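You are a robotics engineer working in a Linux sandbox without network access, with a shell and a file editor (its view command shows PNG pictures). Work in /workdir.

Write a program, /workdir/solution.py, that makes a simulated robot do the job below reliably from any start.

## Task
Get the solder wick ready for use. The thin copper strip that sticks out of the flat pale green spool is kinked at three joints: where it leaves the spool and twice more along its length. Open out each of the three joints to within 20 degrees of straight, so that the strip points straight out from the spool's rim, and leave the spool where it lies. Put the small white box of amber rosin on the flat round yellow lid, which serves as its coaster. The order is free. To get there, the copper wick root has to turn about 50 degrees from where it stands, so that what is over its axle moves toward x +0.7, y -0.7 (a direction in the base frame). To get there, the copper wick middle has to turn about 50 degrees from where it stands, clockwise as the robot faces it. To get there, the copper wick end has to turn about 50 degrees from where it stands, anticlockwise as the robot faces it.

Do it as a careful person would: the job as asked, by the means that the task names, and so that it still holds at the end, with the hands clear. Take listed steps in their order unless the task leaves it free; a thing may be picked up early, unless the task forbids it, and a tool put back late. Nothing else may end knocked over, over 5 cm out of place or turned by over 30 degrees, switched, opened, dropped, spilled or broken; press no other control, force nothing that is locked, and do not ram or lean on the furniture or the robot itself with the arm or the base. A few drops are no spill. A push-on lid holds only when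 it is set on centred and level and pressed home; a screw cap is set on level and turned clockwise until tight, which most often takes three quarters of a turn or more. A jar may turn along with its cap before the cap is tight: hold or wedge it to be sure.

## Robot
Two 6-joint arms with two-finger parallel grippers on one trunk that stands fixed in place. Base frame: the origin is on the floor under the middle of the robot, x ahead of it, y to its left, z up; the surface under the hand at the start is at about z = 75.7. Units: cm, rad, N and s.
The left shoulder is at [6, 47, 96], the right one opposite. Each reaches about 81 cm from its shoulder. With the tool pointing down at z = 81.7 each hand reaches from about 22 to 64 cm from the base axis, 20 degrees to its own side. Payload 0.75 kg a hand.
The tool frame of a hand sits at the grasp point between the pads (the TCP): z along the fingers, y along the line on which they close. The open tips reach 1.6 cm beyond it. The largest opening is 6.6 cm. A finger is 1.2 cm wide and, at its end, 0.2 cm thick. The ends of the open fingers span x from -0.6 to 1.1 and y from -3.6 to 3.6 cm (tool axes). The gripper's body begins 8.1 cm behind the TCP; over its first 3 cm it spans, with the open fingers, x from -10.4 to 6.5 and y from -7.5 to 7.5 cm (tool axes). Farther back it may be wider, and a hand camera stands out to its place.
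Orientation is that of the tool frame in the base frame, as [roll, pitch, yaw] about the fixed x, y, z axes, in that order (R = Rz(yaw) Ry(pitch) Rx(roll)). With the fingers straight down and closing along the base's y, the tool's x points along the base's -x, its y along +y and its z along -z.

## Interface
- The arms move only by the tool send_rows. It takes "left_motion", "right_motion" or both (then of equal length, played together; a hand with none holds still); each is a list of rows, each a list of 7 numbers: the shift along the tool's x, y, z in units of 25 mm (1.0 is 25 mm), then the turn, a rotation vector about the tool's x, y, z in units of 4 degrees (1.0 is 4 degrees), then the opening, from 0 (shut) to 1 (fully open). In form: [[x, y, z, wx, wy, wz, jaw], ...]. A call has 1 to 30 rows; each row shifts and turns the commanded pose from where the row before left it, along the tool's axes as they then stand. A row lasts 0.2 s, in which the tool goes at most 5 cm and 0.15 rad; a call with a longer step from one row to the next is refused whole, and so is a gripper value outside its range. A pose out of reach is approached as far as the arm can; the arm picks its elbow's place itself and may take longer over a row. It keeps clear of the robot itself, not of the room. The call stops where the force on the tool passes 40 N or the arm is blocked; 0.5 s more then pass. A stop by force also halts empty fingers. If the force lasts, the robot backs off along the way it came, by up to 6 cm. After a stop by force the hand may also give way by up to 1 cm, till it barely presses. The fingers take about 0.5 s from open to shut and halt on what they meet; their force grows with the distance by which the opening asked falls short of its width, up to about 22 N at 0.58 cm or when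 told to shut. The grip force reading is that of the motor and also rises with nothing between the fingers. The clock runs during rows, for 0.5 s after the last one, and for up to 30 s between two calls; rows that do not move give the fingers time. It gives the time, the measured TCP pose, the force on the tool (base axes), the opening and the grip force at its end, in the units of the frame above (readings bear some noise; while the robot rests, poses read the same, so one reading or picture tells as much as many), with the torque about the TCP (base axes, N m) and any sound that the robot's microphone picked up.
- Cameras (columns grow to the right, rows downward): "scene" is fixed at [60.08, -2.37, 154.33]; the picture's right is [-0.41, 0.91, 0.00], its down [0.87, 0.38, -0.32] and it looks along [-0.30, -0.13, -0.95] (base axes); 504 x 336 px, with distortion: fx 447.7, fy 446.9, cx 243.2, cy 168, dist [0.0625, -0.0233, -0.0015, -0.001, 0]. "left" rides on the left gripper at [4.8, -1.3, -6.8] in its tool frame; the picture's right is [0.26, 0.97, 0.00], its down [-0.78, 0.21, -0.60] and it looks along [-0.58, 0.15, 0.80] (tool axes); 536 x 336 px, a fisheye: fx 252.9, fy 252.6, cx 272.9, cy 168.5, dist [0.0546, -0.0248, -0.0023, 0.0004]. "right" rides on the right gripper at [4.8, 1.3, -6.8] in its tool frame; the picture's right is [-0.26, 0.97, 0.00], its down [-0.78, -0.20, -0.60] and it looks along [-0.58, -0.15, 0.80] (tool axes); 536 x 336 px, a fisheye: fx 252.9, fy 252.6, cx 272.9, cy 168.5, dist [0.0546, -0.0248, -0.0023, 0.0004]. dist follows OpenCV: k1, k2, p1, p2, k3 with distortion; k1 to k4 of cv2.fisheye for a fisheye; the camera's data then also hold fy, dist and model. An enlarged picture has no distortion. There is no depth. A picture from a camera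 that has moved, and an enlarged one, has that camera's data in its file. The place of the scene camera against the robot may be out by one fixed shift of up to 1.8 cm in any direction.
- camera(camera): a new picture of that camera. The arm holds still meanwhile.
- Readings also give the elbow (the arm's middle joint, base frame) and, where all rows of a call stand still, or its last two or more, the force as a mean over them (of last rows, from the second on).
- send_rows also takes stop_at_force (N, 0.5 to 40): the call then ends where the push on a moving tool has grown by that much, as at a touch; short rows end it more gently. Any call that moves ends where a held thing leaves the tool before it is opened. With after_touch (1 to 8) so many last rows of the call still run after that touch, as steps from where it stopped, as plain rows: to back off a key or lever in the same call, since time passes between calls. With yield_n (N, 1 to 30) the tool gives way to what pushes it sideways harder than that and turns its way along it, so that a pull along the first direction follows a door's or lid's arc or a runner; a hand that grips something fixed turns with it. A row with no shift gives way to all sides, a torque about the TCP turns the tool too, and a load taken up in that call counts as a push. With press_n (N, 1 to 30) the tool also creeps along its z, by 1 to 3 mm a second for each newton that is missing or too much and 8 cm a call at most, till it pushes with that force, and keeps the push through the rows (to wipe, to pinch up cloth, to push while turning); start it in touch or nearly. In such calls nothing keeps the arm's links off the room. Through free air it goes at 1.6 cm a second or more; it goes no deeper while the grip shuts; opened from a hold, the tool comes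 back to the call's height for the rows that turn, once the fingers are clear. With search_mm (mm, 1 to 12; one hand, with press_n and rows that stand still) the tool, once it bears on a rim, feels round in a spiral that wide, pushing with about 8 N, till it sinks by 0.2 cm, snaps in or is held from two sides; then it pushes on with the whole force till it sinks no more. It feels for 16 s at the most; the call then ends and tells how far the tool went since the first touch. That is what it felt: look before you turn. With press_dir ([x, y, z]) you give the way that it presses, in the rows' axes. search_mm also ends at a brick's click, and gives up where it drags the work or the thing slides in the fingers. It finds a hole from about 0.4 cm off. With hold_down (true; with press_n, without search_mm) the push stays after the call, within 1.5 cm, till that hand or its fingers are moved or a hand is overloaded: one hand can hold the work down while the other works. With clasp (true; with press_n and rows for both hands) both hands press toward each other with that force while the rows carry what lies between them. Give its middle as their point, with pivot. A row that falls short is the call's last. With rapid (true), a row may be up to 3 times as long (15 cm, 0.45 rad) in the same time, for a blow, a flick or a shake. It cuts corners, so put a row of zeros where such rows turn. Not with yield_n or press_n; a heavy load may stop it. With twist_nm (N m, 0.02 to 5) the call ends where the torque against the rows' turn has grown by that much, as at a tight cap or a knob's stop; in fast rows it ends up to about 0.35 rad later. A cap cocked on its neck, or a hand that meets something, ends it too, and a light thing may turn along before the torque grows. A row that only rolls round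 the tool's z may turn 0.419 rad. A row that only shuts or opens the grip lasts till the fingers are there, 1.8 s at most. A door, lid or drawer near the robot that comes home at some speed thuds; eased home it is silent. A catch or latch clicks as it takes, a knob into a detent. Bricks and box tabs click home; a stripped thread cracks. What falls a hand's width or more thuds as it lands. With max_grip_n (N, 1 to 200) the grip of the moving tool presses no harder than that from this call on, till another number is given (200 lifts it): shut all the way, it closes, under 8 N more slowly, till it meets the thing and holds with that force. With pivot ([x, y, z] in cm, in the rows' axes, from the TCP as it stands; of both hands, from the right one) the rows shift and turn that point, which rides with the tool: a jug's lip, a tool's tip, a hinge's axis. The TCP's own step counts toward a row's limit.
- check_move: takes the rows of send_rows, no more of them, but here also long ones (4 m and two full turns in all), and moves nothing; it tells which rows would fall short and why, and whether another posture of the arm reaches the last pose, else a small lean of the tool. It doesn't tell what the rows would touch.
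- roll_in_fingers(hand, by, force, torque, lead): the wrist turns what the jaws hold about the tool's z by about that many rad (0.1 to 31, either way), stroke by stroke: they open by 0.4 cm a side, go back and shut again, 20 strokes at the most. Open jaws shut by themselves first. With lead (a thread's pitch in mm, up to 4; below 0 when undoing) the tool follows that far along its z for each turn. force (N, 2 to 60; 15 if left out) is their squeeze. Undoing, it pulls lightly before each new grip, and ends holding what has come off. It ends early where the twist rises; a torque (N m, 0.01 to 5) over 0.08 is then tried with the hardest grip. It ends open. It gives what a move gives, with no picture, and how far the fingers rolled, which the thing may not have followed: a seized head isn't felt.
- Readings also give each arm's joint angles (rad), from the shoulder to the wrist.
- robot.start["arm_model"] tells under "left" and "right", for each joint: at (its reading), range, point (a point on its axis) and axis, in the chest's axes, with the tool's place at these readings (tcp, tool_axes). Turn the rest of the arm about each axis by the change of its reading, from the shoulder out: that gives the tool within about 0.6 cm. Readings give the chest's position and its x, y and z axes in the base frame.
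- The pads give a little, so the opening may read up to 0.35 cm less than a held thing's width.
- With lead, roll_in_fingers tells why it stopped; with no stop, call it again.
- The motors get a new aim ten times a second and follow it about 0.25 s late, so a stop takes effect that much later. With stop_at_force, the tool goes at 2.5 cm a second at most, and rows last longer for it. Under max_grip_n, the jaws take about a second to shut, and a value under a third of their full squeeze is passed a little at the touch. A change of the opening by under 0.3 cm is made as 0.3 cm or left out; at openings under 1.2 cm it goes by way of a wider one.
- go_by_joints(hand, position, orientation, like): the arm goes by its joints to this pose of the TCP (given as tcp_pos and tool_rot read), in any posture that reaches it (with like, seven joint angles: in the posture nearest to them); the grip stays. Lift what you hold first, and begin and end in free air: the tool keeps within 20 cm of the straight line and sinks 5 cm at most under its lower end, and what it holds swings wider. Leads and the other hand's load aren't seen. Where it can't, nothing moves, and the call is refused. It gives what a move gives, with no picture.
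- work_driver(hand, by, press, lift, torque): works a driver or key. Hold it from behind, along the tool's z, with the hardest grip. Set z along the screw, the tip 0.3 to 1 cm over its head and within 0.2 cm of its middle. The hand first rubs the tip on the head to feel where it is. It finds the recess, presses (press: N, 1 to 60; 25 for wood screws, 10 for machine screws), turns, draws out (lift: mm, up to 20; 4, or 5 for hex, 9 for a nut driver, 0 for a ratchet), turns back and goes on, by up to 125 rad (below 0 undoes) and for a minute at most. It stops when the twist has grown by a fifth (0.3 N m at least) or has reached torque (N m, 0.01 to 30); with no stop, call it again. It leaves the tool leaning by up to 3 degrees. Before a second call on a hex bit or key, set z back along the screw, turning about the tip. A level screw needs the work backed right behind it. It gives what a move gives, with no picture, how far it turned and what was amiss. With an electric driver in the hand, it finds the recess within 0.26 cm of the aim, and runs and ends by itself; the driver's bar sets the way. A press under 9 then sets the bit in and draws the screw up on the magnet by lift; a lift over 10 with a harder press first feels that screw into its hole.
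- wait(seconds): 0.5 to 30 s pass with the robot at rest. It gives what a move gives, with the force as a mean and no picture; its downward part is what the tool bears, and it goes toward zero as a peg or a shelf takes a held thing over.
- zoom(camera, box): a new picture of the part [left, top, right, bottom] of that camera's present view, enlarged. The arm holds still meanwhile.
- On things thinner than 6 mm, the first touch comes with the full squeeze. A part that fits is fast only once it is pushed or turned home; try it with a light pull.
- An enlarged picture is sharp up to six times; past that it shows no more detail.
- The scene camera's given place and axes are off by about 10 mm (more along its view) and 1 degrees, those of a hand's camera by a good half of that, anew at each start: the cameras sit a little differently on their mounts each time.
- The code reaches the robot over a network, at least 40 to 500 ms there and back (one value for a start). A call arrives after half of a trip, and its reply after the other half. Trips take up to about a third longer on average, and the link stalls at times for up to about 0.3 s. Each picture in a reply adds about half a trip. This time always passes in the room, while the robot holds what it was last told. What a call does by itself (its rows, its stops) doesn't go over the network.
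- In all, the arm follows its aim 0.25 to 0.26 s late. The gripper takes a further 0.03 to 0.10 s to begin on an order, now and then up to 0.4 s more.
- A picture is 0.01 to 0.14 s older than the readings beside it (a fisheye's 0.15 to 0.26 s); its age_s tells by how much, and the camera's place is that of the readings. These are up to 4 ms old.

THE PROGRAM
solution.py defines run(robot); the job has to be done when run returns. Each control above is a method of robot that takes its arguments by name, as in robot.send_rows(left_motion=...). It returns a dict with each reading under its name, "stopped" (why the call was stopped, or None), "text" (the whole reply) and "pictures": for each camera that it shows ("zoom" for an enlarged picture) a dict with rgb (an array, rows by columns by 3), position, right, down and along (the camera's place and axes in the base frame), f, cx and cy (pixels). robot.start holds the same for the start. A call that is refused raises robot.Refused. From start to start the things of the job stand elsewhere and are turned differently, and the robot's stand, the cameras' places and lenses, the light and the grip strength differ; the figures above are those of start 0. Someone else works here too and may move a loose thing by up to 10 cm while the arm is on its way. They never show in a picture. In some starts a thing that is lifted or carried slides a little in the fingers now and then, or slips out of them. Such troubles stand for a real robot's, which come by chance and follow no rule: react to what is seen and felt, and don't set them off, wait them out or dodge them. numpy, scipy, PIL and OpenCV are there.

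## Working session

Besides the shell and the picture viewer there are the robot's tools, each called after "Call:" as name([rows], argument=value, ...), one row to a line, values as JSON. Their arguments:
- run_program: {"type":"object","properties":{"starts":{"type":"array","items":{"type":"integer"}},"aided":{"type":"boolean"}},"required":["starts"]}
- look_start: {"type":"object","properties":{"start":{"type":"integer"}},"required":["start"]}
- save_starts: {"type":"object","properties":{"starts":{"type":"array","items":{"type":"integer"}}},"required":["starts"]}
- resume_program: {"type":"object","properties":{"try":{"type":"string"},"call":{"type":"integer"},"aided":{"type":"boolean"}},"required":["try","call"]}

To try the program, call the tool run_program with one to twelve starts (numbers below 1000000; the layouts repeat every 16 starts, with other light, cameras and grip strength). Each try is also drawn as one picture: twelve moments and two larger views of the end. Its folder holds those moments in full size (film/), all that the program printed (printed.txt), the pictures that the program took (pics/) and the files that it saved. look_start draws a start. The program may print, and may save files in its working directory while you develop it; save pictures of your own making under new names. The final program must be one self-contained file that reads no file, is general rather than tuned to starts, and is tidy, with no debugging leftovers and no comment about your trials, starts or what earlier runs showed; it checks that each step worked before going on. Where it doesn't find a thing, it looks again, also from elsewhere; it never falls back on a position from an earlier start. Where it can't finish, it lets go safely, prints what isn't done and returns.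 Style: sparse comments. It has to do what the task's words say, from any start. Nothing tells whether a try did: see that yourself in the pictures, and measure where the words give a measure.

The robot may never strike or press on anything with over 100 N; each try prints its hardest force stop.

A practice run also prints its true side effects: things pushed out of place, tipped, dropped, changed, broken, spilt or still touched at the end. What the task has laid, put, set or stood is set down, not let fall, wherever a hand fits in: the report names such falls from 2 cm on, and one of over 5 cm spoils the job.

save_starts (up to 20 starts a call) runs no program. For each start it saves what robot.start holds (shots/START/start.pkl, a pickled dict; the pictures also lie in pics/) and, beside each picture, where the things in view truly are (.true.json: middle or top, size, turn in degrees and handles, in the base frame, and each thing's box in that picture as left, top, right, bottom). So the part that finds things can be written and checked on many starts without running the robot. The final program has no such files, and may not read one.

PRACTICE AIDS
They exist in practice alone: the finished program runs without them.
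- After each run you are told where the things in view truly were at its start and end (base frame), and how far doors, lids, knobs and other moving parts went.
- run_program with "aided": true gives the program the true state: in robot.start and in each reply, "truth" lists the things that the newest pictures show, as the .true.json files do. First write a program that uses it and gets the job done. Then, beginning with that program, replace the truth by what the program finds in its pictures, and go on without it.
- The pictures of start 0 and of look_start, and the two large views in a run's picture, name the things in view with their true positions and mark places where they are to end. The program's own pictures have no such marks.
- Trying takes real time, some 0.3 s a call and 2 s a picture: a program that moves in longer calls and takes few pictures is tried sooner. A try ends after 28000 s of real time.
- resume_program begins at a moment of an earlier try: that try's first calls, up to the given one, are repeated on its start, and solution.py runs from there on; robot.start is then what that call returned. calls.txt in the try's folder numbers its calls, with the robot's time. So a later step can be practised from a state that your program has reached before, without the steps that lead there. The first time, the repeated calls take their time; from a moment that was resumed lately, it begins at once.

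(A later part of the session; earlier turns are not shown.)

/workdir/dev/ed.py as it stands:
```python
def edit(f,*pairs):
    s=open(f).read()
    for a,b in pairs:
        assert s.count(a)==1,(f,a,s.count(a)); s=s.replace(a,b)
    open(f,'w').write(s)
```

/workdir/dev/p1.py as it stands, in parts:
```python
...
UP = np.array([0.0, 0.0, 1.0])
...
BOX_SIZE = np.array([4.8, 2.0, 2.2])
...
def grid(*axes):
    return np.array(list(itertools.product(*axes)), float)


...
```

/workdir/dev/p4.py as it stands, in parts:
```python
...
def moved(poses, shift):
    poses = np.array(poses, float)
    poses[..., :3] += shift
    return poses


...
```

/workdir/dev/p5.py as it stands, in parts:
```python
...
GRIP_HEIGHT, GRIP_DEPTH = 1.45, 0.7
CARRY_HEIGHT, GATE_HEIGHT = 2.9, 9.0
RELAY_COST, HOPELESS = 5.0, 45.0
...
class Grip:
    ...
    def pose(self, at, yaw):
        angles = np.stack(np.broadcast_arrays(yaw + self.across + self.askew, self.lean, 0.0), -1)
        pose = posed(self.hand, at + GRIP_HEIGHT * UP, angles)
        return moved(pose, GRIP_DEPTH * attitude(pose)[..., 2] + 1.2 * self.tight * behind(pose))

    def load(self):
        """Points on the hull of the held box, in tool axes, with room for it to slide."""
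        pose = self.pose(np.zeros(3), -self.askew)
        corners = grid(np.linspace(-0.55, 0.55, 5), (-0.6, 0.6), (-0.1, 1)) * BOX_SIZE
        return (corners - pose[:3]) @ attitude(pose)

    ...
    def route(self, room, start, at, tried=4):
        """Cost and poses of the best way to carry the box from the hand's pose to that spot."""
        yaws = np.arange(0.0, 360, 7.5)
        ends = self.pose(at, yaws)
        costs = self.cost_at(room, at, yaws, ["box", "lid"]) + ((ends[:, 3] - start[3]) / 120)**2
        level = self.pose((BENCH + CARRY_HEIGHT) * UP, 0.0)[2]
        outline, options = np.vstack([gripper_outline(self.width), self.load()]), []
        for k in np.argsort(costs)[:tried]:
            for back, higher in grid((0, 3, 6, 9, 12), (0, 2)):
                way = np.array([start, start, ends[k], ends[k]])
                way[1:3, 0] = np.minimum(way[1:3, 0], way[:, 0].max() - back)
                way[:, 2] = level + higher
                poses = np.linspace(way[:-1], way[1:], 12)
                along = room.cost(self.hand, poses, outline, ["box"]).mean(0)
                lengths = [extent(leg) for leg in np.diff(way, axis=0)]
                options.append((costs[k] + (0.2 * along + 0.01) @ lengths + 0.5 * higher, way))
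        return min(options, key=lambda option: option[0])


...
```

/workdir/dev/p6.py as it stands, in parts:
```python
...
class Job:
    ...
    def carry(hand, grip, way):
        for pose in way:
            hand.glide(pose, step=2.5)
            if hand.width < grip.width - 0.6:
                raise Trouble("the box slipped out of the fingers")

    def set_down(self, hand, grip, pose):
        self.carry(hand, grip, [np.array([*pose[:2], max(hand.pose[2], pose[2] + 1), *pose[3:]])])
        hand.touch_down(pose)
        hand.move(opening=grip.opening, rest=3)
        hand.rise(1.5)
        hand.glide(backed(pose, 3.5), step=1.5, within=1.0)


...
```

View /tmp/m.png

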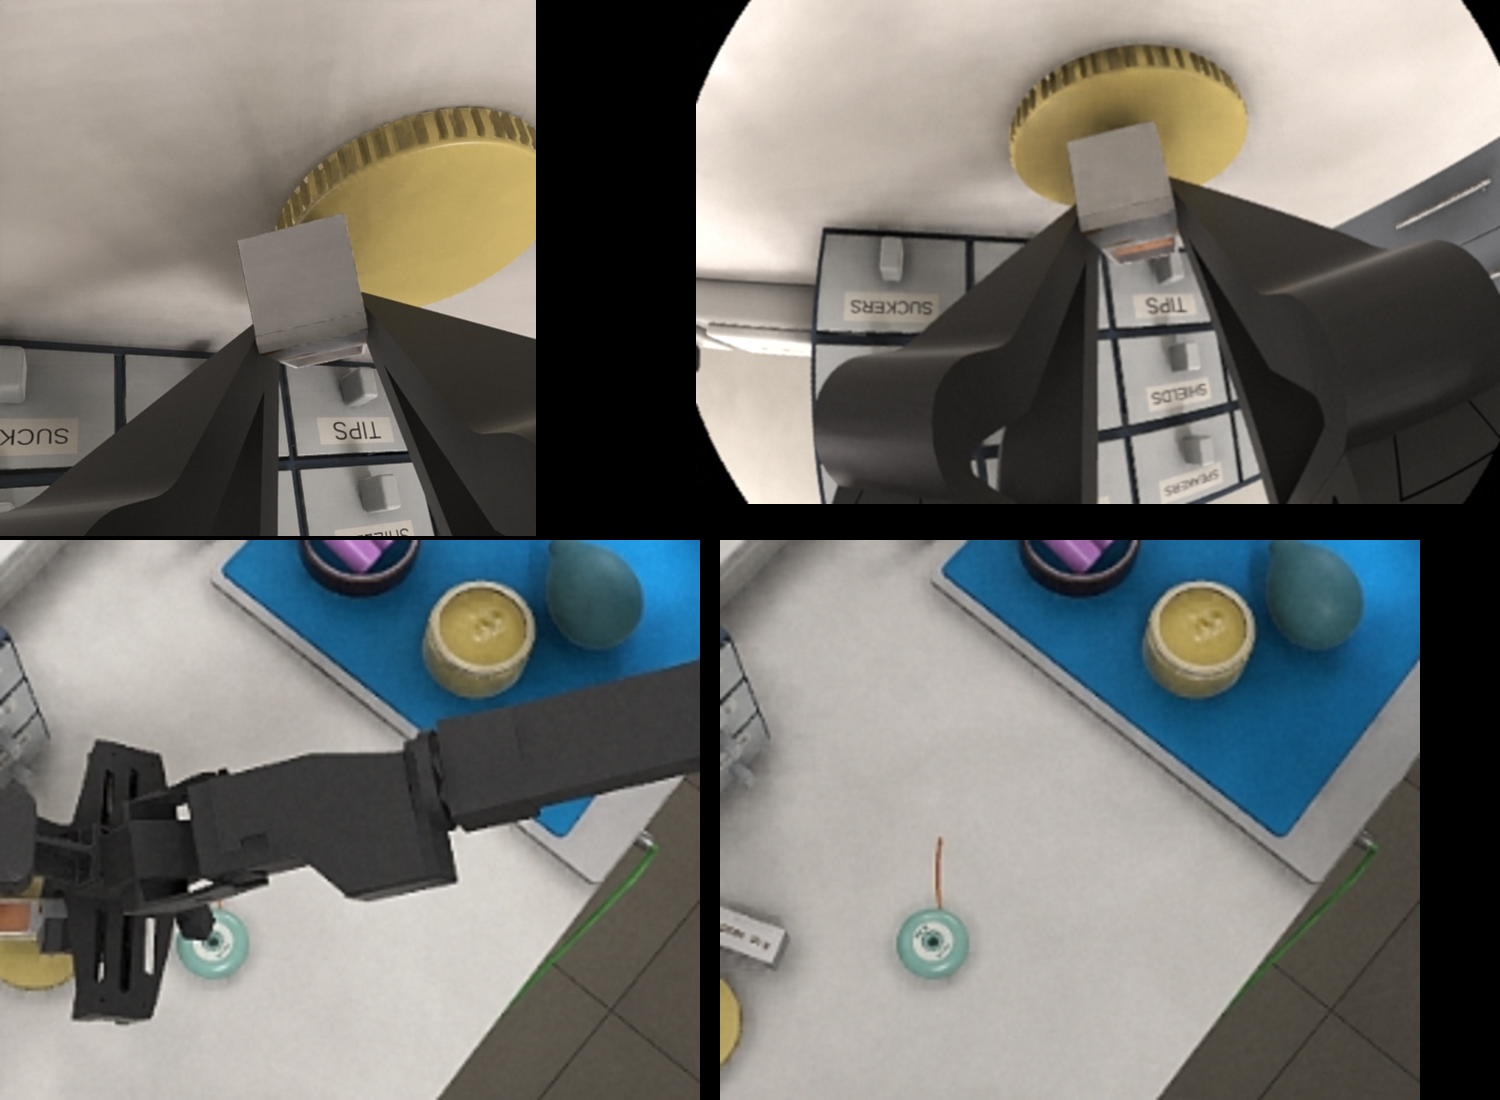

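```bash
cd /workdir/runs; grep -H "Looking again" */printed.txt | sed 's/:Looking again//' | awk -F/ '{print $1, $2}' | sort | uniq -c | awk '{$1=$1};1' | cut -c1-170 | tail -90
```

```text
1 029_start150 printed.txt:[304] Looking again: no camera shows the box
1 029_start150 printed.txt:[329] Looking again: no camera shows the box
1 029_start150 printed.txt:[355] Looking again: no camera shows the box
1 029_start150 printed.txt:[380] Looking again: no camera shows the box
1 029_start150 printed.txt:[39] Looking again: injected abort
1 029_start150 printed.txt:[405] Looking again: no camera shows the box
1 029_start150 printed.txt:[431] Looking again: no camera shows the box
1 029_start150 printed.txt:[456] Looking again: no camera shows the box
1 029_start150 printed.txt:[98] Looking again: the box slipped out of the fingers
1 029_start151 printed.txt:[110] Looking again: the box slipped out of the fingers
1 029_start151 printed.txt:[43] Looking again: injected abort
1 029_start152 printed.txt:[106] Looking again: the box slipped out of the fingers
1 029_start152 printed.txt:[187] Looking again: the lid is no longer where it was
1 029_start152 printed.txt:[19] Looking again: the right camera lost the box
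1 029_start152 printed.txt:[217] Looking again: the right camera lost the box
1 029_start152 printed.txt:[242] Looking again: the box is no longer where it was
1 029_start152 printed.txt:[265] Looking again: the box is no longer where it was
1 029_start152 printed.txt:[287] Looking again: the box is no longer where it was
1 029_start152 printed.txt:[309] Looking again: the box is no longer where it was
1 029_start152 printed.txt:[331] Looking again: the box is no longer where it was
1 029_start152 printed.txt:[353] Looking again: the box is no longer where it was
1 029_start152 printed.txt:[380] Looking again: the right camera lost the box
1 029_start152 printed.txt:[405] Looking again: the box is no longer where it was
1 029_start152 printed.txt:[427] Looking again: the box is no longer where it was
1 029_start152 printed.txt:[449] Looking again: the box is no longer where it was
1 029_start152 printed.txt:[471] Looking again: the box is no longer where it was
1 029_start152 printed.txt:[51] Looking again: injected abort
1 029_start153 printed.txt:[35] Looking again: injected abort
1 029_start153 printed.txt:[90] Looking again: the box slipped out of the fingers
1 029_start156 printed.txt:[102] Looking again: the box slipped out of the fingers
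1 029_start156 printed.txt:[185] Looking again: the spool is no longer where it was
1 029_start156 printed.txt:[192] Looking again: the spool is no longer where it was
1 029_start156 printed.txt:[199] Looking again: the spool is no longer where it was
1 029_start156 printed.txt:[206] Looking again: the spool is no longer where it was
1 029_start156 printed.txt:[213] Looking again: the spool is no longer where it was
1 029_start156 printed.txt:[220] Looking again: the spool is no longer where it was
1 029_start156 printed.txt:[227] Looking again: the spool is no longer where it was
1 029_start156 printed.txt:[234] Looking again: the spool is no longer where it was
1 029_start156 printed.txt:[241] Looking again: the spool is no longer where it was
1 029_start156 printed.txt:[248] Looking again: the spool is no longer where it was
1 029_start156 printed.txt:[255] Looking again: the spool is no longer where it was
1 029_start156 printed.txt:[262] Looking again: the spool is no longer where it was
1 029_start156 printed.txt:[269] Looking again: the spool is no longer where it was
1 029_start156 printed.txt:[41] Looking again: injected abort
1 029_start158 printed.txt:[135] Looking again: the box slipped out of the fingers
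1 029_start158 printed.txt:[36] Looking again: injected abort
1 029_start158 printed.txt:[67] Looking again: the left camera lost the box
1 029_start158 printed.txt:[94] Looking again: the left hand fell short: stopped in row 1 (left hand): the held thing left the tool; the commanded pose is now the measure
1 030_start150 printed.txt:[134] Looking again: the box slipped out of the fingers
1 030_start150 printed.txt:[22] Looking again: the left camera lost the box
1 030_start150 printed.txt:[68] Looking again: injected abort
1 030_start152 printed.txt:[111] Looking again: the box slipped out of the fingers
1 030_start152 printed.txt:[141] Looking again: the left camera lost the box
1 030_start152 printed.txt:[156] Looking again: the box is no longer where it was
1 030_start152 printed.txt:[20] Looking again: the right camera lost the box
1 030_start152 printed.txt:[274] Looking again: no camera shows the box
1 030_start152 printed.txt:[296] Looking again: no camera shows the box
1 030_start152 printed.txt:[318] Looking again: no camera shows the box
1 030_start152 printed.txt:[340] Looking again: no camera shows the box
1 030_start152 printed.txt:[363] Looking again: no camera shows the box
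1 030_start152 printed.txt:[385] Looking again: no camera shows the box
1 030_start152 printed.txt:[408] Looking again: no camera shows the box
1 030_start152 printed.txt:[422] Looking again: the box is no longer where it was
1 030_start152 printed.txt:[53] Looking again: injected abort
1 030_start153 printed.txt:[35] Looking again: injected abort
1 030_start153 printed.txt:[90] Looking again: the box slipped out of the fingers
1 030_start156 printed.txt:[116] Looking again: the box slipped out of the fingers
1 030_start156 printed.txt:[201] Looking again: the spool is no longer where it was
1 030_start156 printed.txt:[208] Looking again: the spool is no longer where it was
1 030_start156 printed.txt:[21] Looking again: the right camera lost the box
1 030_start156 printed.txt:[54] Looking again: injected abort
1 030_start158 printed.txt:[36] Looking again: injected abort
1 030_start158 printed.txt:[93] Looking again: the box slipped out of the fingers
1 031_start164 printed.txt: the right camera lost the box
1 032_start168 printed.txt: the right camera lost the box
1 033_start176 printed.txt: the right camera lost the box
1 033_start178 printed.txt: the left camera lost the box
1 033_start179 printed.txt: the left camera lost the box
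4 033_start179 printed.txt: the lid is no longer where it was
2 033_start180 printed.txt: the box is no longer where it was
1 035_start179 printed.txt:[113] Looking again: the lid is no longer where it was
1 035_start179 printed.txt:[200] Looking again: the lid is no longer where it was
1 037_start160 printed.txt:[213] Looking again: the right camera does not find the lid where it was
1 037_start165 printed.txt:[157] Looking again: the right camera lost the box
1 037_start165 printed.txt:[287] Looking again: the right camera does not find the lid where it was
1 037_start175 printed.txt:[241] Looking again: the left camera does not find the lid where it was
1 037_start178 printed.txt:[236] Looking again: the left camera does not find the lid where it was
1 037_start180 printed.txt:[293] Looking again: the right camera does not find the lid where it was
12 038_start193 printed.txt: no camera shows the box
1 038_start194 printed.txt: the left camera lost the box
```

```bash
cd /workdir/dev; cat p1.py p3.py
```

```text
"""Presses the solder wick's strip flat and stands the rosin box on the yellow lid.

Lengths are in cm and angles in degrees, in the base frame, unless said otherwise.
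"""
import itertools

import cv2
import numpy as np
from scipy.spatial.transform import Rotation

BENCH = 75.0
UP = np.array([0.0, 0.0, 1.0])

SPOOL_RADIUS, SPOOL_HEIGHT = 2.25, 0.8
LABEL_RADII = (1.235, 0.68)
STRIP_ROOT = np.array([2.13, -0.56, 0.29])
STRIP_LENGTHS, STRIP_SWERVES = np.array([1.6, 1.6, 1.8]), (3.0, -6.0, -6.0)
LID_RADIUS, LID_HEIGHT = 3.52, 0.9
BOX_SIZE = np.array([4.8, 2.0, 2.2])
WINDOW = (-0.03, 2.3, 0.9)


class Trouble(Exception):
    """A step did not work out; the job goes on from a fresh look."""


def turn(axis, angle):
    return Rotation.from_euler(axis, angle, degrees=True).as_matrix()


def heading(angle):
    return np.array([np.cos(np.radians(angle)), np.sin(np.radians(angle)), 0.0])


def bearing(vectors):
    return np.degrees(np.arctan2(vectors[..., 1], vectors[..., 0]))


def unit(vectors):
    return vectors / (np.linalg.norm(vectors, axis=-1, keepdims=True) + 1e-9)


def angle_between(a, b):
    return np.degrees(np.arccos(np.clip(np.sum(a * b, -1), -1, 1)))


def excess(value, limit):
    return np.maximum(value - limit, 0)


def wrap(angle, period=360.0):
    return (angle + period / 2) % period - period / 2


def apart(a, b):
    return float(np.hypot(a[0] - b[0], a[1] - b[1]))


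def ring(radius, count, height=0.0):
    a = np.linspace(0, 2 * np.pi, count, endpoint=False)
    return np.column_stack([radius * np.cos(a), radius * np.sin(a), np.full(count, height)])


def grid(*axes):
    return np.array(list(itertools.product(*axes)), float)


# ---------------------------------------------------------------- pictures

class View:
    """A picture with its camera's geometry and its colours taken against the white bench."""

    def __init__(self, picture, shift=0.0, pivot=None):
        self.rgb = np.asarray(picture["rgb"])
        self.pivot = pivot
        self.hidden = np.zeros(self.rgb.shape[:2], np.uint8)
        self.at = np.asarray(picture["position"], float) + shift
        self.axes = np.array([picture[k] for k in ("right", "down", "along")], float)
        self.focal = np.array([picture["f"], picture.get("fy", picture["f"])], float)
        self.middle = np.array([picture["cx"], picture["cy"]], float)
        self.model = picture.get("model")
        self.dist = np.asarray(picture.get("dist", ()), float)
        smooth = cv2.GaussianBlur(self.rgb.astype(np.float32), (0, 0), 0.8) + 4
        flat = smooth[::3, ::3].reshape(-1, 3)
        pale = flat[flat.min(1) > 0.62 * flat.max(1)]
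        pale = pale[pale.sum(1) >= np.percentile(pale.sum(1), 60)] if len(pale) else flat
        self.colour = (smooth / np.median(pale, axis=0)).astype(np.float32)

    def pixels(self, points):
        c = (np.asarray(points, float) - self.at) @ self.axes.T
        depth = np.maximum(c[..., 2], 1e-3)
        x, y = c[..., 0] / depth, c[..., 1] / depth
        k, r2 = self.dist, x * x + y * y
        if self.model == "fisheye":
            r = np.sqrt(r2) + 1e-9
            t = np.arctan(r)
            s = t * (1 + k[0] * t**2 + k[1] * t**4 + k[2] * t**6 + k[3] * t**8) / r
            x, y = x * s, y * s
        elif len(k):
            r2 = np.minimum(r2, 1.5)
            s = 1 + k[0] * r2 + k[1] * r2**2 + k[4] * r2**3
            x, y = (x * s + 2 * k[2] * x * y + k[3] * (r2 + 2 * x * x),
                    y * s + 2 * k[3] * x * y + k[2] * (r2 + 2 * y * y))
        return np.stack([x, y], -1) * self.focal + self.middle

    def shows(self, points):
        uv = self.pixels(points)
        return np.all((uv >= 1) & (uv <= np.array(self.rgb.shape[1::-1]) - 2), axis=-1)

    def scale(self, point):
        """Pixels per cm at that point."""
        return self.focal[0] / max((point - self.at) @ self.axes[2], 1.0)

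    def frame(self, centre, radius):
        """The part of the picture to enlarge, to see what lies within the radius of that point."""
        size = np.array(self.rgb.shape[1::-1])
        half = self.focal[0] * np.arctan(radius / np.linalg.norm(centre - self.at))
        half = np.minimum(half, size / 2)
        middle = np.clip(self.pixels(centre), half, size - half)
        return [int(v) for v in (*(middle - half), *(middle + half))]

    def hide(self, points):
        """Leaves out of all fits what lies behind the hull of these points."""
        hull = cv2.convexHull(np.clip(self.pixels(points), -9000, 9000).astype(np.int32))
        cv2.fillConvexPoly(self.hidden, hull, 1)


class Chart:
    """A view redrawn to scale on a level plane; rows run along x, columns along y."""

    def __init__(self, view, centre, half, cell):
        self.cell = cell
        self.corner = np.asarray(centre, float) - [*np.broadcast_to(half, 2), 0]
        size = np.round(2 * np.broadcast_to(half, 2) / cell).astype(int) + 1
        self.points = self.place(np.moveaxis(np.indices(size), 0, -1))
        self.seen = view.shows(self.points)
        self.colour = sample(view.colour, view.pixels(self.points), 0.01)

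    def place(self, index):
        index = np.asarray(index, float)
        return self.corner + self.cell * np.concatenate([index, 0 * index[..., :1]], -1)

    def read(self, image, points):
        return sample(image, ((points - self.corner) / self.cell)[..., 1::-1])

    def disc(self, radius):
        n = 2 * max(1, round(radius / self.cell)) + 1
        return cv2.getStructuringElement(cv2.MORPH_ELLIPSE, (n, n))

    def morph(self, mask, operation, radius):
        return cv2.morphologyEx(mask.astype(np.uint8), operation, self.disc(radius)) > 0

    def blobs(self, mask, least, most):
        """Middle, area and mask of each patch whose area (cm²) lies between the limits."""
        count, labels, stats, middles = cv2.connectedComponentsWithStats(mask.astype(np.uint8))
        areas = stats[:, cv2.CC_STAT_AREA] * self.cell**2
        return [(self.place(middles[i][::-1]), areas[i], labels == i)
                for i in range(1, count) if least <= areas[i] <= most]


def sample(image, uv, outside=None):
    """The image's values at these (column, row) places between its pixels."""
    flat = np.asarray(uv, np.float32).reshape(-1, 2)
    block = np.resize(flat, (len(flat) // 1024 + 1, 1024, 2))
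    border = cv2.BORDER_REPLICATE if outside is None else cv2.BORDER_CONSTANT
    values = cv2.remap(np.asarray(image, np.float32), block, None, cv2.INTER_LINEAR,
                       borderMode=border, borderValue=(outside or 0,) * 3)
    return values.reshape(-1, *image.shape[2:])[:len(flat)].reshape(*uv.shape[:-1], *image.shape[2:])


def tints(colour):
    """How red and how blue a colour is against its green, and how light it is."""
    r, g, b = np.moveaxis(np.maximum(colour, 1e-3), -1, 0)
    return np.log(r / g), np.log(b / g), np.maximum(np.maximum(r, g), b)


def is_green(colour):
    red, blue, light = tints(colour)
    return (red < -0.12) & (blue < 0.1 - 0.1 * red) & (blue > 0.75 * red) & (light > 0.35)


def is_yellow(colour):
    red, blue, light = tints(colour)
    return (blue < -0.27) & (red > -0.1) & (red < -0.42 * blue) & (light > 0.35)


def is_amber(colour, depth):
    red, blue, light = tints(colour)
    return (red > 0.3 * depth) & (blue < 0.16 - 0.56 * depth) & (light > 0.25)


def is_blue(colour):
    red, blue, _ = tints(colour)
    return (red < -0.6) & (blue > 0.12)


def is_bench(colour):
    red, blue, light = tints(colour)
    return (np.abs(red) < 0.12) & (np.abs(blue) < 0.16) & (light > 0.45)


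def filled(mask):
    outlines, _ = cv2.findContours(mask.astype(np.uint8), cv2.RETR_EXTERNAL, cv2.CHAIN_APPROX_NONE)
    return cv2.drawContours(np.zeros(mask.shape, np.uint8), outlines, -1, 1, -1) > 0


def spot_things(view):
    """Rough places of the spool, the lid and the box's amber window, or None for each not seen."""
    chart = Chart(view, (47, 0, BENCH + 1), (25, 42), 0.15)
    colour = chart.colour
    bench, blue = is_bench(colour), is_blue(colour)

    def best(candidates, radius, area):
        scored = []
        for middle, size, flaw in candidates:
            round_it = middle + ring(radius, 24)
            flaw += abs(np.log(size / area)) + 3 * chart.read(blue, round_it).mean()
            flaw += 1 - chart.read(bench, round_it).mean()
            scored.append((flaw, middle))
        flaw, middle = min(scored, key=lambda s: s[0], default=(np.inf, None))
        return middle if flaw < 1.3 else None

    green = is_green(colour)
    spools = [(middle, size, 3 * abs(green[mask].mean() - 0.78)) for middle, size, mask
              in chart.blobs(filled(chart.morph(green, cv2.MORPH_CLOSE, 0.3)), 8, 30)]
    yellow = chart.morph(is_yellow(colour), cv2.MORPH_OPEN, 0.45)
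    lids = [(middle, size, 5 * colour[chart.morph(mask, cv2.MORPH_ERODE, 0.6)][:, 2].std())
            for middle, size, mask in chart.blobs(yellow, 18, 75)]
    # Glare can pale the rosin to a light pink.
    windows = [(middle, size, 0.6 * (1 - depth)) for depth in (1, 0.25) for middle, size, _
               in chart.blobs(chart.morph(is_amber(colour, depth), cv2.MORPH_OPEN, 0.45), 1.3, 10)]
    return {"spool": best(spools, 3.2, 16), "lid": best(lids, 4.8, 40), "box": best(windows, 2.4, 3.8)}


# ---------------------------------------------------------------- things
# A thing is measured by laying a model of its edges over the picture. A state of the model is
# [x, y, z, yaw, tilt about x, tilt about y]; the tilts take up the error of a hand's readings.

ANY_YAW = 90.0


class Thing:
    """Where a thing stands: the middle of its underside, its heading and the strip's kinks."""

    def __init__(self, at, yaw=0.0, kinks=(0.0, 0.0, 0.0), clarity=1.0):
        self.at, self.yaw = np.array(at, float), yaw
        self.kinks, self.clarity = np.array(kinks, float), clarity

    def place(self, points):
        return self.at + np.asarray(points, float) @ turn("z", self.yaw).T


def strip_joints(kinks):
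    """The strip's three joints and its end, in the spool's axes."""
    kinks = np.asarray(kinks, float)
    joints, axes = [STRIP_ROOT + 0 * kinks], np.eye(3)
    for length, swerve, kink in zip(STRIP_LENGTHS, STRIP_SWERVES, kinks.T):
        axes = axes @ turn("ZY", np.stack(np.broadcast_arrays(swerve, -kink), -1))
        joints.append(joints[-1] + length * axes[..., 0])
    return np.stack(joints, -2)


def along_strip(kinks, lengths):
    joints, marks = strip_joints(kinks), np.cumsum([0, *STRIP_LENGTHS])
    return np.stack([np.interp(lengths, marks, joints[:, k]) for k in range(3)], -1)


def pieces(corners, count):
    """The lines between successive corners, each cut into pieces: (..., piece, its two ends, 3)."""
    a, b = corners[..., :-1, None, None, :], corners[..., 1:, None, None, :]
    parts = (np.arange(count)[:, None, None] + np.array([[0], [1]])) / count
    return (a + (b - a) * parts).reshape(*corners.shape[:-2], -1, 2, 3)


def circle(radius, height, count=48):
    points = ring(radius * (1 + (np.pi / count)**2 / 3), count, height)
    return pieces(np.vstack([points, points[:1]]), 1)


def search(score, guess, spread, widths, size=150):
    """The best state within three spreads of the guess, by evolution under an ever sharper score."""
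    random = np.random.default_rng(0)

    def loss(steps, width):
        return 0.004 * np.sum(steps**2, 1) - score(guess + steps * spread, width)

    steps = random.normal(size=(20 * size, len(guess))).clip(-3, 3) * (spread > 0)
    steps = steps[np.argsort(loss(steps, widths[0]))[:size]]
    for width in np.geomspace(*widths, 100):
        leader = steps[random.integers(size // 3, size=size)]
        a, b = steps[random.integers(size, size=(2, size))]
        trials = np.clip(steps + random.uniform(0.1, 0.9, (size, 1)) * (leader - steps + a - b), -3, 3)
        old, new = loss(steps, width), loss(trials, width)
        steps = np.where((new < old)[:, None], trials, steps)[np.argsort(np.minimum(old, new))]
    return guess + steps[0] * spread


class Match:
    """Reads an image along the edges of a model, for many states at once."""

    def __init__(self, view, image, guess):
        self.view, self.guess, self.scale = view, guess, view.scale(guess.at)
        self.image = np.array(image, np.float32)
        self.image[view.hidden > 0] = np.nan

    @staticmethod
    def axes(states):
        return turn("zxy", states[:, 3:6])

    def camera(self, states):
        """Where the camera is, in the model's axes."""
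        return np.einsum("nij,ni->nj", self.axes(states), self.view.at - states[:, :3])

    def pixels(self, states, points):
        points = points.reshape(len(points), -1, 3) @ self.axes(states).transpose(0, 2, 1)
        return self.view.pixels(states[:, None, :3] + points)

    def read(self, states, points):
        return sample(self.image, self.pixels(states, points[None]), np.nan)

    def beside(self, states, edges, *offsets):
        """The image's mean along each edge, at each of these distances to its left."""
        ends = self.pixels(states, edges if edges.ndim == 4 else edges[None])
        a, run = ends[:, ::2], ends[:, 1::2] - ends[:, ::2]
        points = a + run * np.array([1 / 6, 1 / 2, 5 / 6])[:, None, None, None]
        left = unit(run)[..., ::-1] * (self.scale, -self.scale)
        return [sample(self.image, points + offset * left, np.nan).mean(0) for offset in offsets]

    def step(self, states, edges, width):
        width = max(width, 1.2 / self.scale)
        left, right = self.beside(states, edges, width, -width)
        return np.nan_to_num(left - right)

    def fit(self, score, doubt, yaw_doubt, blur):
        """The best state near the guess; a yaw that is not known is sought quarter by quarter."""
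        loose = self.view.pivot is not None
        spread = np.array([doubt, doubt, min(doubt, 0.7) * loose, min(yaw_doubt, 20), 3.5 * loose, 3.5 * loose])
        yaws = (0, 90, 180, 270) if yaw_doubt == ANY_YAW else (self.guess.yaw,)
        states = np.array([search(score, np.array([*self.guess.at, yaw, 0, 0]), spread, (blur, 0.035))
                           for yaw in yaws])
        return states[[np.argmax(score(states, 0.05))]]

    def thing(self, state, *strip):
        """The thing as it stands against the fingertips once the bench is taken as level."""
        at = state[:3]
        if self.view.pivot is not None:
            at = self.view.pivot + (at - self.view.pivot) @ turn("xy", state[4:6])
        return Thing(at, wrap(state[3]), *strip)


def measure_lid(view, guess, doubt, _):
    match = Match(view, np.clip(tints(view.colour)[1] / -0.5, 0, 1), guess)
    foot, top = circle(LID_RADIUS, 0.05), circle(LID_RADIUS - 0.05, LID_HEIGHT - 0.03)

    def outline(states):
        near = match.camera(states) @ foot.mean(1).T > LID_RADIUS**2
        return np.where(near[..., None, None], foot, top)

    best = match.fit(lambda states, width: match.step(states, outline(states), width).mean(1), doubt, 0, 0.5)
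    steps = np.subtract(*match.beside(best, outline(best), 0.2, -0.2))
    steps = steps[np.isfinite(steps)]
    return match.thing(best[0]) if len(steps) > 8 and np.mean(steps > 0.25) > 0.55 else None


def measure_box(view, guess, doubt, yaw_doubt):
    match = Match(view, np.log(view.colour), guess)
    half = BOX_SIZE / 2
    edges, faces = [], []
    for axis, first, second in itertools.product(range(3), (-1, 1), (-1, 1)):
        normals = np.roll(np.eye(3), -axis, 0)[1:] * [[first], [second]]
        ends = (normals.sum(0) + np.outer((-1, 1), np.eye(3)[axis]) + UP) * half
        count = round(BOX_SIZE[axis] / 0.7)
        edges.append(pieces(ends, count))
        faces += [normals] * count
    edges, faces = np.vstack(edges), np.array(faces)
    near, far, side = WINDOW
    rim = np.array([(near, -side), (far, -side), (far, side), (near, side), (near, -side)])
    rim = pieces(np.column_stack([rim, np.full(5, BOX_SIZE[2])]), 3)
    window = grid((0.4, 1.15, 1.9), (-0.5, 0, 0.5), [BOX_SIZE[2]])
    cover = grid((-0.2, -1.1, -1.9), (-0.6, 0, 0.6), [BOX_SIZE[2]])

    def amber(states):
        inside = match.read(states, window)
        return np.nan_to_num(np.clip((inside[..., 0] - inside[..., 1]) / 0.5, 0, 1)).mean(1)

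    def score(states, width):
        facing = np.einsum("efk,nk->nef", faces, match.camera(states) - half * UP) > np.abs(faces) @ half
        strength = np.linalg.norm(match.step(states, edges, width), axis=-1)
        outline = np.average(strength / (strength + 0.1 + 0.4 * width), 1, facing.any(-1))
        recess = -match.step(states, rim, width)[..., 2]
        recess = np.maximum(recess, -0.4 * recess)  # glare can make the rosin lighter than its rim
        white = np.nan_to_num(np.clip(1 - 2 * np.ptp(match.read(states, cover), axis=-1), 0, 1)).mean(1)
        return outline + 0.5 * (recess / (recess + 0.25)).mean(1) + 0.2 * (amber(states) + white)

    best = match.fit(score, doubt, yaw_doubt, 0.2)
    return match.thing(best[0]) if score(best, 0.06) > 1.15 and amber(best) > 0.15 else None


def measure_spool(view, guess, doubt, yaw_doubt):
    red, blue, _ = tints(view.colour)
    label = Match(view, np.clip(red / -0.3, 0, 1), guess)
    outer, inner = (circle(radius, SPOOL_HEIGHT) for radius in LABEL_RADII)
    rims = np.vstack([outer[:, ::-1], inner[::2]])
    best = label.fit(lambda states, width: label.step(states, rims, width).mean(1), doubt, 0, 0.27)
    if label.step(best, rims, 0.06).mean() < 0.3:
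        return None
    copper = Match(view, np.clip((red - 0.3 * blue) / 0.6, 0, 1), guess)

    def score(states, width):
        """For states that also hold the slopes of the strip's three pieces."""
        joints = strip_joints(np.diff(states[:, 6:], prepend=0))
        beyond = joints[:, 3:] + (joints[:, 3:] - joints[:, 2:3]) * [[0.05], [0.3]]
        edges = np.concatenate([pieces(joints, 4), beyond[:, None]], 1)
        offsets = (-0.14 - width, -width / 2, width / 2, 0.14 + width)
        out_right, right, left, out_left = copper.beside(states, edges, *offsets)
        ridge = np.nan_to_num((left + right) / 2 - np.maximum(out_left, out_right))
        return ridge[:, :-1].mean(1) - 0.15 * ridge[:, -1].clip(0) - 0.5 * excess(0, joints[..., 2]).sum(1)

    spread = np.array([0, 0, 0, yaw_doubt, 0, 0, 30, 30, 30])
    state = search(score, np.array([*best[0], 25, 10, 25]), spread, (0.16, 0.1))
    return label.thing(state, np.diff(state[6:], prepend=0), score(state[None], 0.08)[0])


# For each thing: how it is measured, and the middle and radius of what has to be in the picture.
MODELS = {"spool": (measure_spool, (2.3, -0.3, 0.5), 6.3), "lid": (measure_lid, (0, 0, 0.5), 5.0),
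          "box": (measure_box, (0, 0, 1.0), 4.2)}


def sight(look, name, guess, doubt, yaw_doubt):
    """Measures the thing in an enlarged picture of its surroundings; None where it is not there."""
    measure, middle, radius = MODELS[name]
    if yaw_doubt == ANY_YAW:
        middle, radius = (0, 0, middle[2]), radius + middle[0]
    return measure(look(guess.place(middle), radius + doubt), guess, doubt, yaw_doubt)
```

```bash
cd /workdir/runs; grep -l -E "slipped|left the tool" */printed.txt | tr '\n' ' '; echo; ls | wc -l; grep -H "Looking again" */printed.txt | grep -v -E "^0(29|30|37)" | sed 's/:.*Looking again//' | sort | uniq -c | awk '{$1=$1};1' | cut -c1-150; cat ../dev/d4.py; cat ../dev/d2.py; cat ../dev/d3.py
```

```text
016_start103/printed.txt 029_start150/printed.txt 029_start151/printed.txt 029_start152/printed.txt 029_start153/printed.txt 029_start156/printed.txt 029_start158/printed.txt 030_start150/printed.txt 030_start152/printed.txt 030_start153/printed.txt 030_start156/printed.txt 030_start158/printed.txt 
145
13 016_start101/printed.txt: the right camera does not show the fingertips clearly
1 016_start101/printed.txt: the right camera lost the box
1 016_start101/printed.txt: the right hand fell short: None
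1 016_start103/printed.txt: the right hand fell short: stopped in row 4 (right hand): the held thing left the tool; the commanded pose is now the meas
3 017_start101/printed.txt: the lid is no longer where it was
1 017_start101/printed.txt: the right camera lost the box
1 017_start106/printed.txt: the right camera lost the box
1 017_start107/printed.txt: the right camera lost the box
1 017_start111/printed.txt: the left camera lost the box
2 017_start111/printed.txt: the right hand fell short: stopped in row 1 (right hand): the arm was blocked (forearm on something outside); the commande
8 017_start111/printed.txt: the right hand fell short: stopped in row 2 (right hand): the arm was blocked (forearm on something outside); the commande
4 017_start111/printed.txt: the right hand fell short: stopped in row 3 (right hand): the arm was blocked (forearm on something outside); the commande
1 020_start115/printed.txt: the left camera lost the box
14 021_start116/printed.txt: the right hand fell short: stopped in row 27 (right hand): the arm was blocked (upper arm on something outside); the comm
1 021_start116/printed.txt: the right hand fell short: stopped in row 3 (right hand): the arm was blocked (upper arm on something outside); the comman
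14 021_start12/printed.txt: the box is no longer where it was
1 022_start122/printed.txt: the right camera lost the box
2 022_start122/printed.txt: the right hand fell short: stopped in row 2 (right hand): the force on the tool passed its limit at 40 N (the readings are
3 022_start123/printed.txt: the fingers did not close on the box
1 022_start123/printed.txt: the strip is still kinked by 61 degrees
2 022_start125/printed.txt: the right camera lost the box
1 023_start133/printed.txt: the right camera lost the box
1 024_start144/printed.txt: the right camera lost the box
1 024_start144/printed.txt: the right hand fell short: stopped in row 2 (right hand): the force on the tool passed its limit at 40 N (the readings are
1 024_start144/printed.txt: the right hand fell short: stopped in row 24 (right hand): the arm was blocked (upper arm on something outside); the comma
1 031_start164/printed.txt: the right camera lost the box
1 032_start168/printed.txt: the right camera lost the box
1 033_start176/printed.txt: the right camera lost the box
1 033_start178/printed.txt: the left camera lost the box
1 033_start179/printed.txt: the left camera lost the box
4 033_start179/printed.txt: the lid is no longer where it was
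2 033_start180/printed.txt: the box is no longer where it was
2 035_start179/printed.txt: the lid is no longer where it was
12 038_start193/printed.txt: no camera shows the box
1 038_start194/printed.txt: the left camera lost the box

FAULT = {'n': 0, 'k': 0}
def work(self):
    self.survey()
    box_done = self.box_error < (CENTRED if self.placings < 2 else ON_LID)
    if not box_done:
        self.move_box(*self.choose(plan_box)); return False
    if self.straight_at is None:
        self.straighten(*self.choose(plan_press)); return False
    return True
Job.work = work
_carry = Job.carry
def carry(hand, grip, way):
    if len(way) == 3 and FAULT['n'] < 2:
        FAULT['n'] += 1
        a = hand.pose; b = way[-1]; part = (0.3, 0.55)[FAULT['n'] - 1]
        _carry(hand, grip, [way[0], way[0] + part * (way[1] - way[0])])
        if FAULT['n'] == 1: raise Trouble('injected abort')
        hand.move(opening=min(grip.width + 0.4, 6.6), rest=5); hand.move(opening=0, rest=3)
    _carry(hand, grip, way)
Job.carry = staticmethod(carry)
_run3 = run
def run(robot):
    FAULT['n'] = 0; _run3(robot)


# dev: logging only
import pickle
np.set_printoptions(precision=2, suppress=True, linewidth=160)
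LOG, TRUTH, LINES, STEPS = [], {}, [], []
NAMES = {'spool': 'solder wick spool', 'lid': 'flux tub lid', 'box': 'rosin box'}


class Spy:
    def __init__(self, robot):
        self.r, self.start, self.Refused, self.n, self.clock, self.force = robot, robot.start, robot.Refused, 0, 0, None
    def __getattr__(self, n):
        f = getattr(self.r, n)
        def g(**k):
            r = f(**k); self.n += 1; self.clock = r.get('clock', self.clock)
            tr = r.get('truth') or []
            if isinstance(tr, dict): tr = tr.get('things', tr)
            for t in tr: TRUTH[t['name']] = t
            if n == 'send_rows':
                self.q = r[list(k)[0].split('_')[0] + '_joint angles']
                self.force = r[list(k)[0].split('_')[0] + '_contact_force']
                if r['stopped']: note('STOP', r['stopped'])
            if r.get('pictures'): self.last = list(r['pictures'].values())[0]
            return r
        return g


def note(*a):
    LINES.append(f'{SPY.n:3d} ' + ' '.join(f'{x:.2f}' if isinstance(x, (float, np.floating)) else str(x) for x in a))


_sight = sight
def sight(look, name, guess, doubt, yaw_doubt):
    views = []
    def spy(*a):
        views.append(look(*a)); return views[0]
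    r = _sight(spy, name, guess, doubt, yaw_doubt); v = views[0]
    LOG.append(dict(n=SPY.n, name=name, pic=SPY.last, at=v.at, pivot=v.pivot, hidden=np.packbits(v.hidden), guess=dict(guess.__dict__), doubt=doubt, yaw_doubt=yaw_doubt, result=r and dict(r.__dict__)))
    tk = [TRUTH.get('copper wick ' + n, {}).get('now') for n in ('root', 'middle', 'end')] if TRUTH and name == 'spool' and v.pivot is not None else ''
    if r is None: note('sight', len(LOG) - 1, name, 'scene' if v.pivot is None else 'hand', 'NONE')
    else: note('sight', len(LOG) - 1, name, *(['scene', r.at, round(r.yaw)] if v.pivot is None else ['hand', r.at - guess.at, round(wrap(r.yaw - guess.yaw))]), *([r.clarity, r.kinks.round(0), tk] if name == 'spool' and v.pivot is not None else []))
    return r


def traced(cls, name, say):
    f = getattr(cls, name)
    def g(self, *a, **k):
        r = f(self, *a, **k); note(name, *say(self, a, r)); return r
    setattr(cls, name, g)

traced(Hand, 'touch_down', lambda h, a, r: [h.pose[:3] - a[0][:3], 'lag', h.pose[2] - h.aim[2], 'F', SPY.force, 'w', h.width])
traced(Hand, 'align', lambda h, a, r: [h.side, a[0], h.shift])
traced(Job, 'choose', lambda j, a, r: [r[0].side, *([r[1]] if len(r) == 2 else [r[1].width, r[1].across, r[1].askew, "tight" * int(r[1].tight), r[1].lean, r[2]])])
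_move = Hand.move
def move(self, *p, **k):
    _move(self, *p, **k)
    STEPS.append((SPY.n, self.side, self.pose + [*self.shift, 0, 0, 0], self.aim + [*self.shift, 0, 0, 0], np.array(SPY.force), self.width, self.upper_arm + self.forearm - np.linalg.norm(self.pose[:3] - self.length * self.axes[:, 2] - self.shoulder), np.degrees(SPY.q), getattr(self, 'point', None)))
    self.point = None
    if k.get('rest') == 4: note('grasp', self.width, self.pose[:3] - self.goal[:3])
Hand.move = move
_glide = Hand.glide
def glide(self, pose, **k):
    self.goal = pose; _glide(self, pose, **k)
    if k.get('within') == 0.3: note('glide', self.pose[:3] - pose[:3])
Hand.glide = glide
_step = Hand.step_to
def step_to(self, pose):
    self.point = pose + [*self.shift, 0, 0, 0]; _step(self, pose)
Hand.step_to = step_to
_print = print
def print(*a):
    note('>>', *a); _print(f'[{SPY.n}]', *a)
_run = run
def run(robot):
    global SPY
    SPY = Spy(robot); del LOG[:], LINES[:], STEPS[:]
    try:
        _run(SPY)
    finally:
        top = max(STEPS, key=lambda s: np.linalg.norm(s[4])); note('max force', top[0], top[4], 'spare', top[6]); pickle.dump(STEPS, open('steps.pkl', 'wb'))
        pickle.dump(LOG, open('log.pkl', 'wb')); open('trace.txt', 'w').write('\n'.join(LINES) + '\n')

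_run2 = run
def run(robot):
    print_ = _print
    print_(sorted(robot.start.keys()))
    st = robot.start
    st.setdefault('pictures', {})
    for side in ('left', 'right'):
        if side not in st['pictures']: st['pictures'][side] = robot.camera(camera=side)['pictures'][side]
    if 'arm_model' not in st: st['arm_model'] = pickle.load(open('/workdir/shots/0/start.pkl', 'rb'))['arm_model']
    _run2(robot)
```

```bash
cd /workdir/dev; python3 - <<'E'
from ed import edit
edit('p5.py',
("CARRY_HEIGHT, GATE_HEIGHT = 2.9, 9.0", "CARRY_HEIGHT, GATE_HEIGHT = 4.3, 9.0"),
("(-0.6, 0.6), (-0.1, 1)) * BOX_SIZE", "(-0.6, 0.6), (-0.35, 1)) * BOX_SIZE"),
("            for back, higher in grid((0, 3, 6, 9, 12), (0, 2)):\n", "            for back in (0, 3, 6, 9, 12):\n"),
("way[:, 2] = level + higher", "way[:, 2] = level"),
("@ lengths + 0.5 * higher, way))", "@ lengths, way))"),
)
edit('p6.py',
("""        self.carry(hand, grip, [np.array([*pose[:2], max(hand.pose[2], pose[2] + 1), *pose[3:]])])
""", """        self.carry(hand, grip, [np.array([*pose[:2], hand.pose[2], *pose[3:]]), moved(pose, 2 * UP)])
"""))
E
./mk.sh p1.py p2.py p3.py p4.py p5.py p6.py; cat t28.py | head -60
```

```text
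1194 /workdir/solution.py
from t20 import *
for s in range(16):
    fx,th,hands=real_room(s); t2=dict(th); t2['spool']=Thing(th['spool'].at,-45,(50,-50,50)); room=Room(*fx,t2)
    c,h,a=plan_press(room,hands)
    print(s,'press %.1f'%c,h.side[0],a.astype(int),'box1st %.1f |'%plan_box(room,hands)[0],describe(fx,th,hands)[1].replace('way cab','wc')[:170])
```

```bash
cd /workdir/dev; head -20 t20.py; time python3 t28.py
```

```text
from t7 import *
from PIL import Image
RUN={int(d.split('start')[-1])%16:d for d in sorted(glob.glob('/workdir/runs/01[67]*_start*')+glob.glob('/workdir/runs/020_start*'))}
def real_room(s):
    d=RUN[s%16]; f=sorted(glob.glob(d+'/pics/*_scene.json'))[1]; pic=json.load(open(f)); pic['rgb']=np.array(Image.open(f[:-4]+'png'))[...,:3]
    T=truth(s); v=View(pic); B=lambda n:np.array([*T[N[n]]['centre'][:2],75])
    L=pickle.load(open(d+'/log.pkl','rb')); v.at-=(L[1]['result']['at']-B('lid'))*(1,1,0)
    th={'spool':Thing(B('spool'),-45,(-8,6,2)),'lid':Thing(B('lid')),'box':Thing(B('box'),T[N['box']]['yaw'])}
    ch=Chart(v,(47,0,75),(37,50),0.25)
    class R: start=start(s%16)
    return (ch,find_cabinet(ch,th),find_mat(ch,th)),th,[Hand(R,h) for h in ('left','right')]
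def describe(fx,th,hands):
    out=[]; th=dict(th); tot=0
    for k in range(3):
        room=Room(*fx,th); c,h,g,tg=plan_box(room,hands); b=th['box']; tot=max(tot,c)
        if g is None: out.append('HOPELESS'); break
        p=g.pose(b.at,b.yaw); rc,way=g.route(room,p,tg)
        sp=h.upper_arm+h.forearm-np.linalg.norm(p[:3]-h.length*attitude(p)[:,2]-h.shoulder)
        out.append('%.1f %s w%.0f lean %d yaw %.0f>%.0f skew %d mic %.1f cab %.1f sp %.1f'%(c,h.side[0],g.width,g.lean,p[3],way[-1,3],g.askew,room.microscope_gap(h.posture(np.vstack([np.linspace(h.rest,room.gate(h,p),20),np.linspace(room.gate(h,p),backed(p,4.5),4),np.linspace(p,backed(p,4.5),4)]))[0]).min(),room.gap('cabinet',p[:3]+gripper_outline(g.opening)@attitude(p).T).min(),sp))
        W=np.linspace(way[:-1],way[1:],25); O=np.vstack([gripper_outline(g.width),g.load()])
0 press 0.0 r [89  5  0] box1st 2.0 | 2.0 r w2 lean 33 yaw 7>32 skew -20 mic 4.0 cab 2.9 sp 10.3  back 3 wc 2.4 mic 4.2 rc 0.5
1 press 0.4 r [ 90  10 -12] box1st 2.8 | 2.5 r w2 lean 33 yaw 11>38 skew 0 mic 5.6 cab 2.9 sp 7.1 T back 0 wc 3.1 mic 5.5 rc 0.3
2 press 2.0 l [ 90  10 -24] box1st 4.1 | 4.1 l w5 lean 39 yaw -53>-53 skew 0 mic 45.4 cab 1.1 sp 5.1  back 3 wc 1.1 mic 44.9 rc 0.5
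3 press 1.5 r [ 90  15 -18] box1st 2.1 | 2.1 l w5 lean 33 yaw -57>-52 skew 0 mic 37.8 cab 14.5 sp 8.6  back 3 wc 1.8 mic 37.8 rc 0.3
4 press 0.0 r [89  5  0] box1st 1.4 | 1.2 r w2 lean 33 yaw -48>0 skew 0 mic 7.9 cab 8.2 sp 9.0  back 0 wc 3.8 mic 10.5 rc 0.5
5 press 0.3 r [101   5  -6] box1st 2.8 | 2.4 r w5 lean 36 yaw -16>8 skew 0 mic 6.1 cab 2.4 sp 10.4  back 0 wc 2.1 mic 5.6 rc 0.4
6 press 0.3 r [90  5 -6] box1st 4.6 | 4.6 l w2 lean 36 yaw -59>-60 skew 0 mic 41.2 cab 6.7 sp 2.8 T back 3 wc 2.1 mic 41.2 rc 0.7
7 press 0.3 r [ 90   5 -12] box1st 5.2 | 5.2 r w5 lean 39 yaw -49>8 skew 8 mic 4.3 cab 1.9 sp 8.4  back 3 wc 2.0 mic 3.2 rc 1.1
8 press 0.0 r [89  5  0] box1st 4.8 | 4.7 r w5 lean 42 yaw 12>15 skew -8 mic 7.1 cab 2.1 sp 9.7  back 0 wc 2.2 mic 8.2 rc 0.1
9 press 1.0 l [ 90  10 -18] box1st 2.5 | 1.8 l w5 lean 30 yaw -16>-0 skew 0 mic 33.4 cab 2.9 sp 6.7  back 0 wc 5.1 mic 33.4 rc 0.2
10 press 0.1 r [90  5 -6] box1st 6.1 | 6.0 r w2 lean 30 yaw -34>-0 skew 0 mic 3.9 cab 9.0 sp 12.5  back 0 wc 10.1 mic 3.8 rc 0.5 | 2.2 l w2 lean 36 yaw -0>-30 skew 0 mic 41.2 cab 17.2 sp 7.8  back 3 wc 2.4 mic
11 press 0.3 r [ 90   5 -12] box1st 4.9 | 4.5 r w5 lean 39 yaw 11>37 skew -8 mic 3.7 cab 5.6 sp 11.4  back 3 wc 4.2 mic 3.4 rc 1.1
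12 press 0.2 r [90  5 -6] box1st 3.5 | 1.6 r w2 lean 33 yaw -67>-8 skew 0 mic 10.9 cab 8.4 sp 9.4  back 0 wc 3.1 mic 11.1 rc 0.7
13 press 1.5 r [ 90  15 -18] box1st 11.4 | 10.4 r w2 lean 45 yaw -31>35 skew -40 mic 4.7 cab 4.5 sp 4.7  back 6 wc 3.4 mic 3.6 rc 3.0
14 press 1.0 l [ 89  10 -18] box1st 2.1 | 1.6 l w2 lean 33 yaw 1>3 skew -20 mic 32.4 cab 11.7 sp 7.5  back 0 wc 3.3 mic 32.4 rc 0.1
15 press 0.3 l [ 89   5 -12] box1st 4.4 | 4.4 l w2 lean 36 yaw 4>2 skew -20 mic 30.8 cab 1.5 sp 8.5 T back 3 wc 0.7 mic 30.8 rc 0.2
real	1m34.904s
user	1m34.238s
sys	0m0.984s
```

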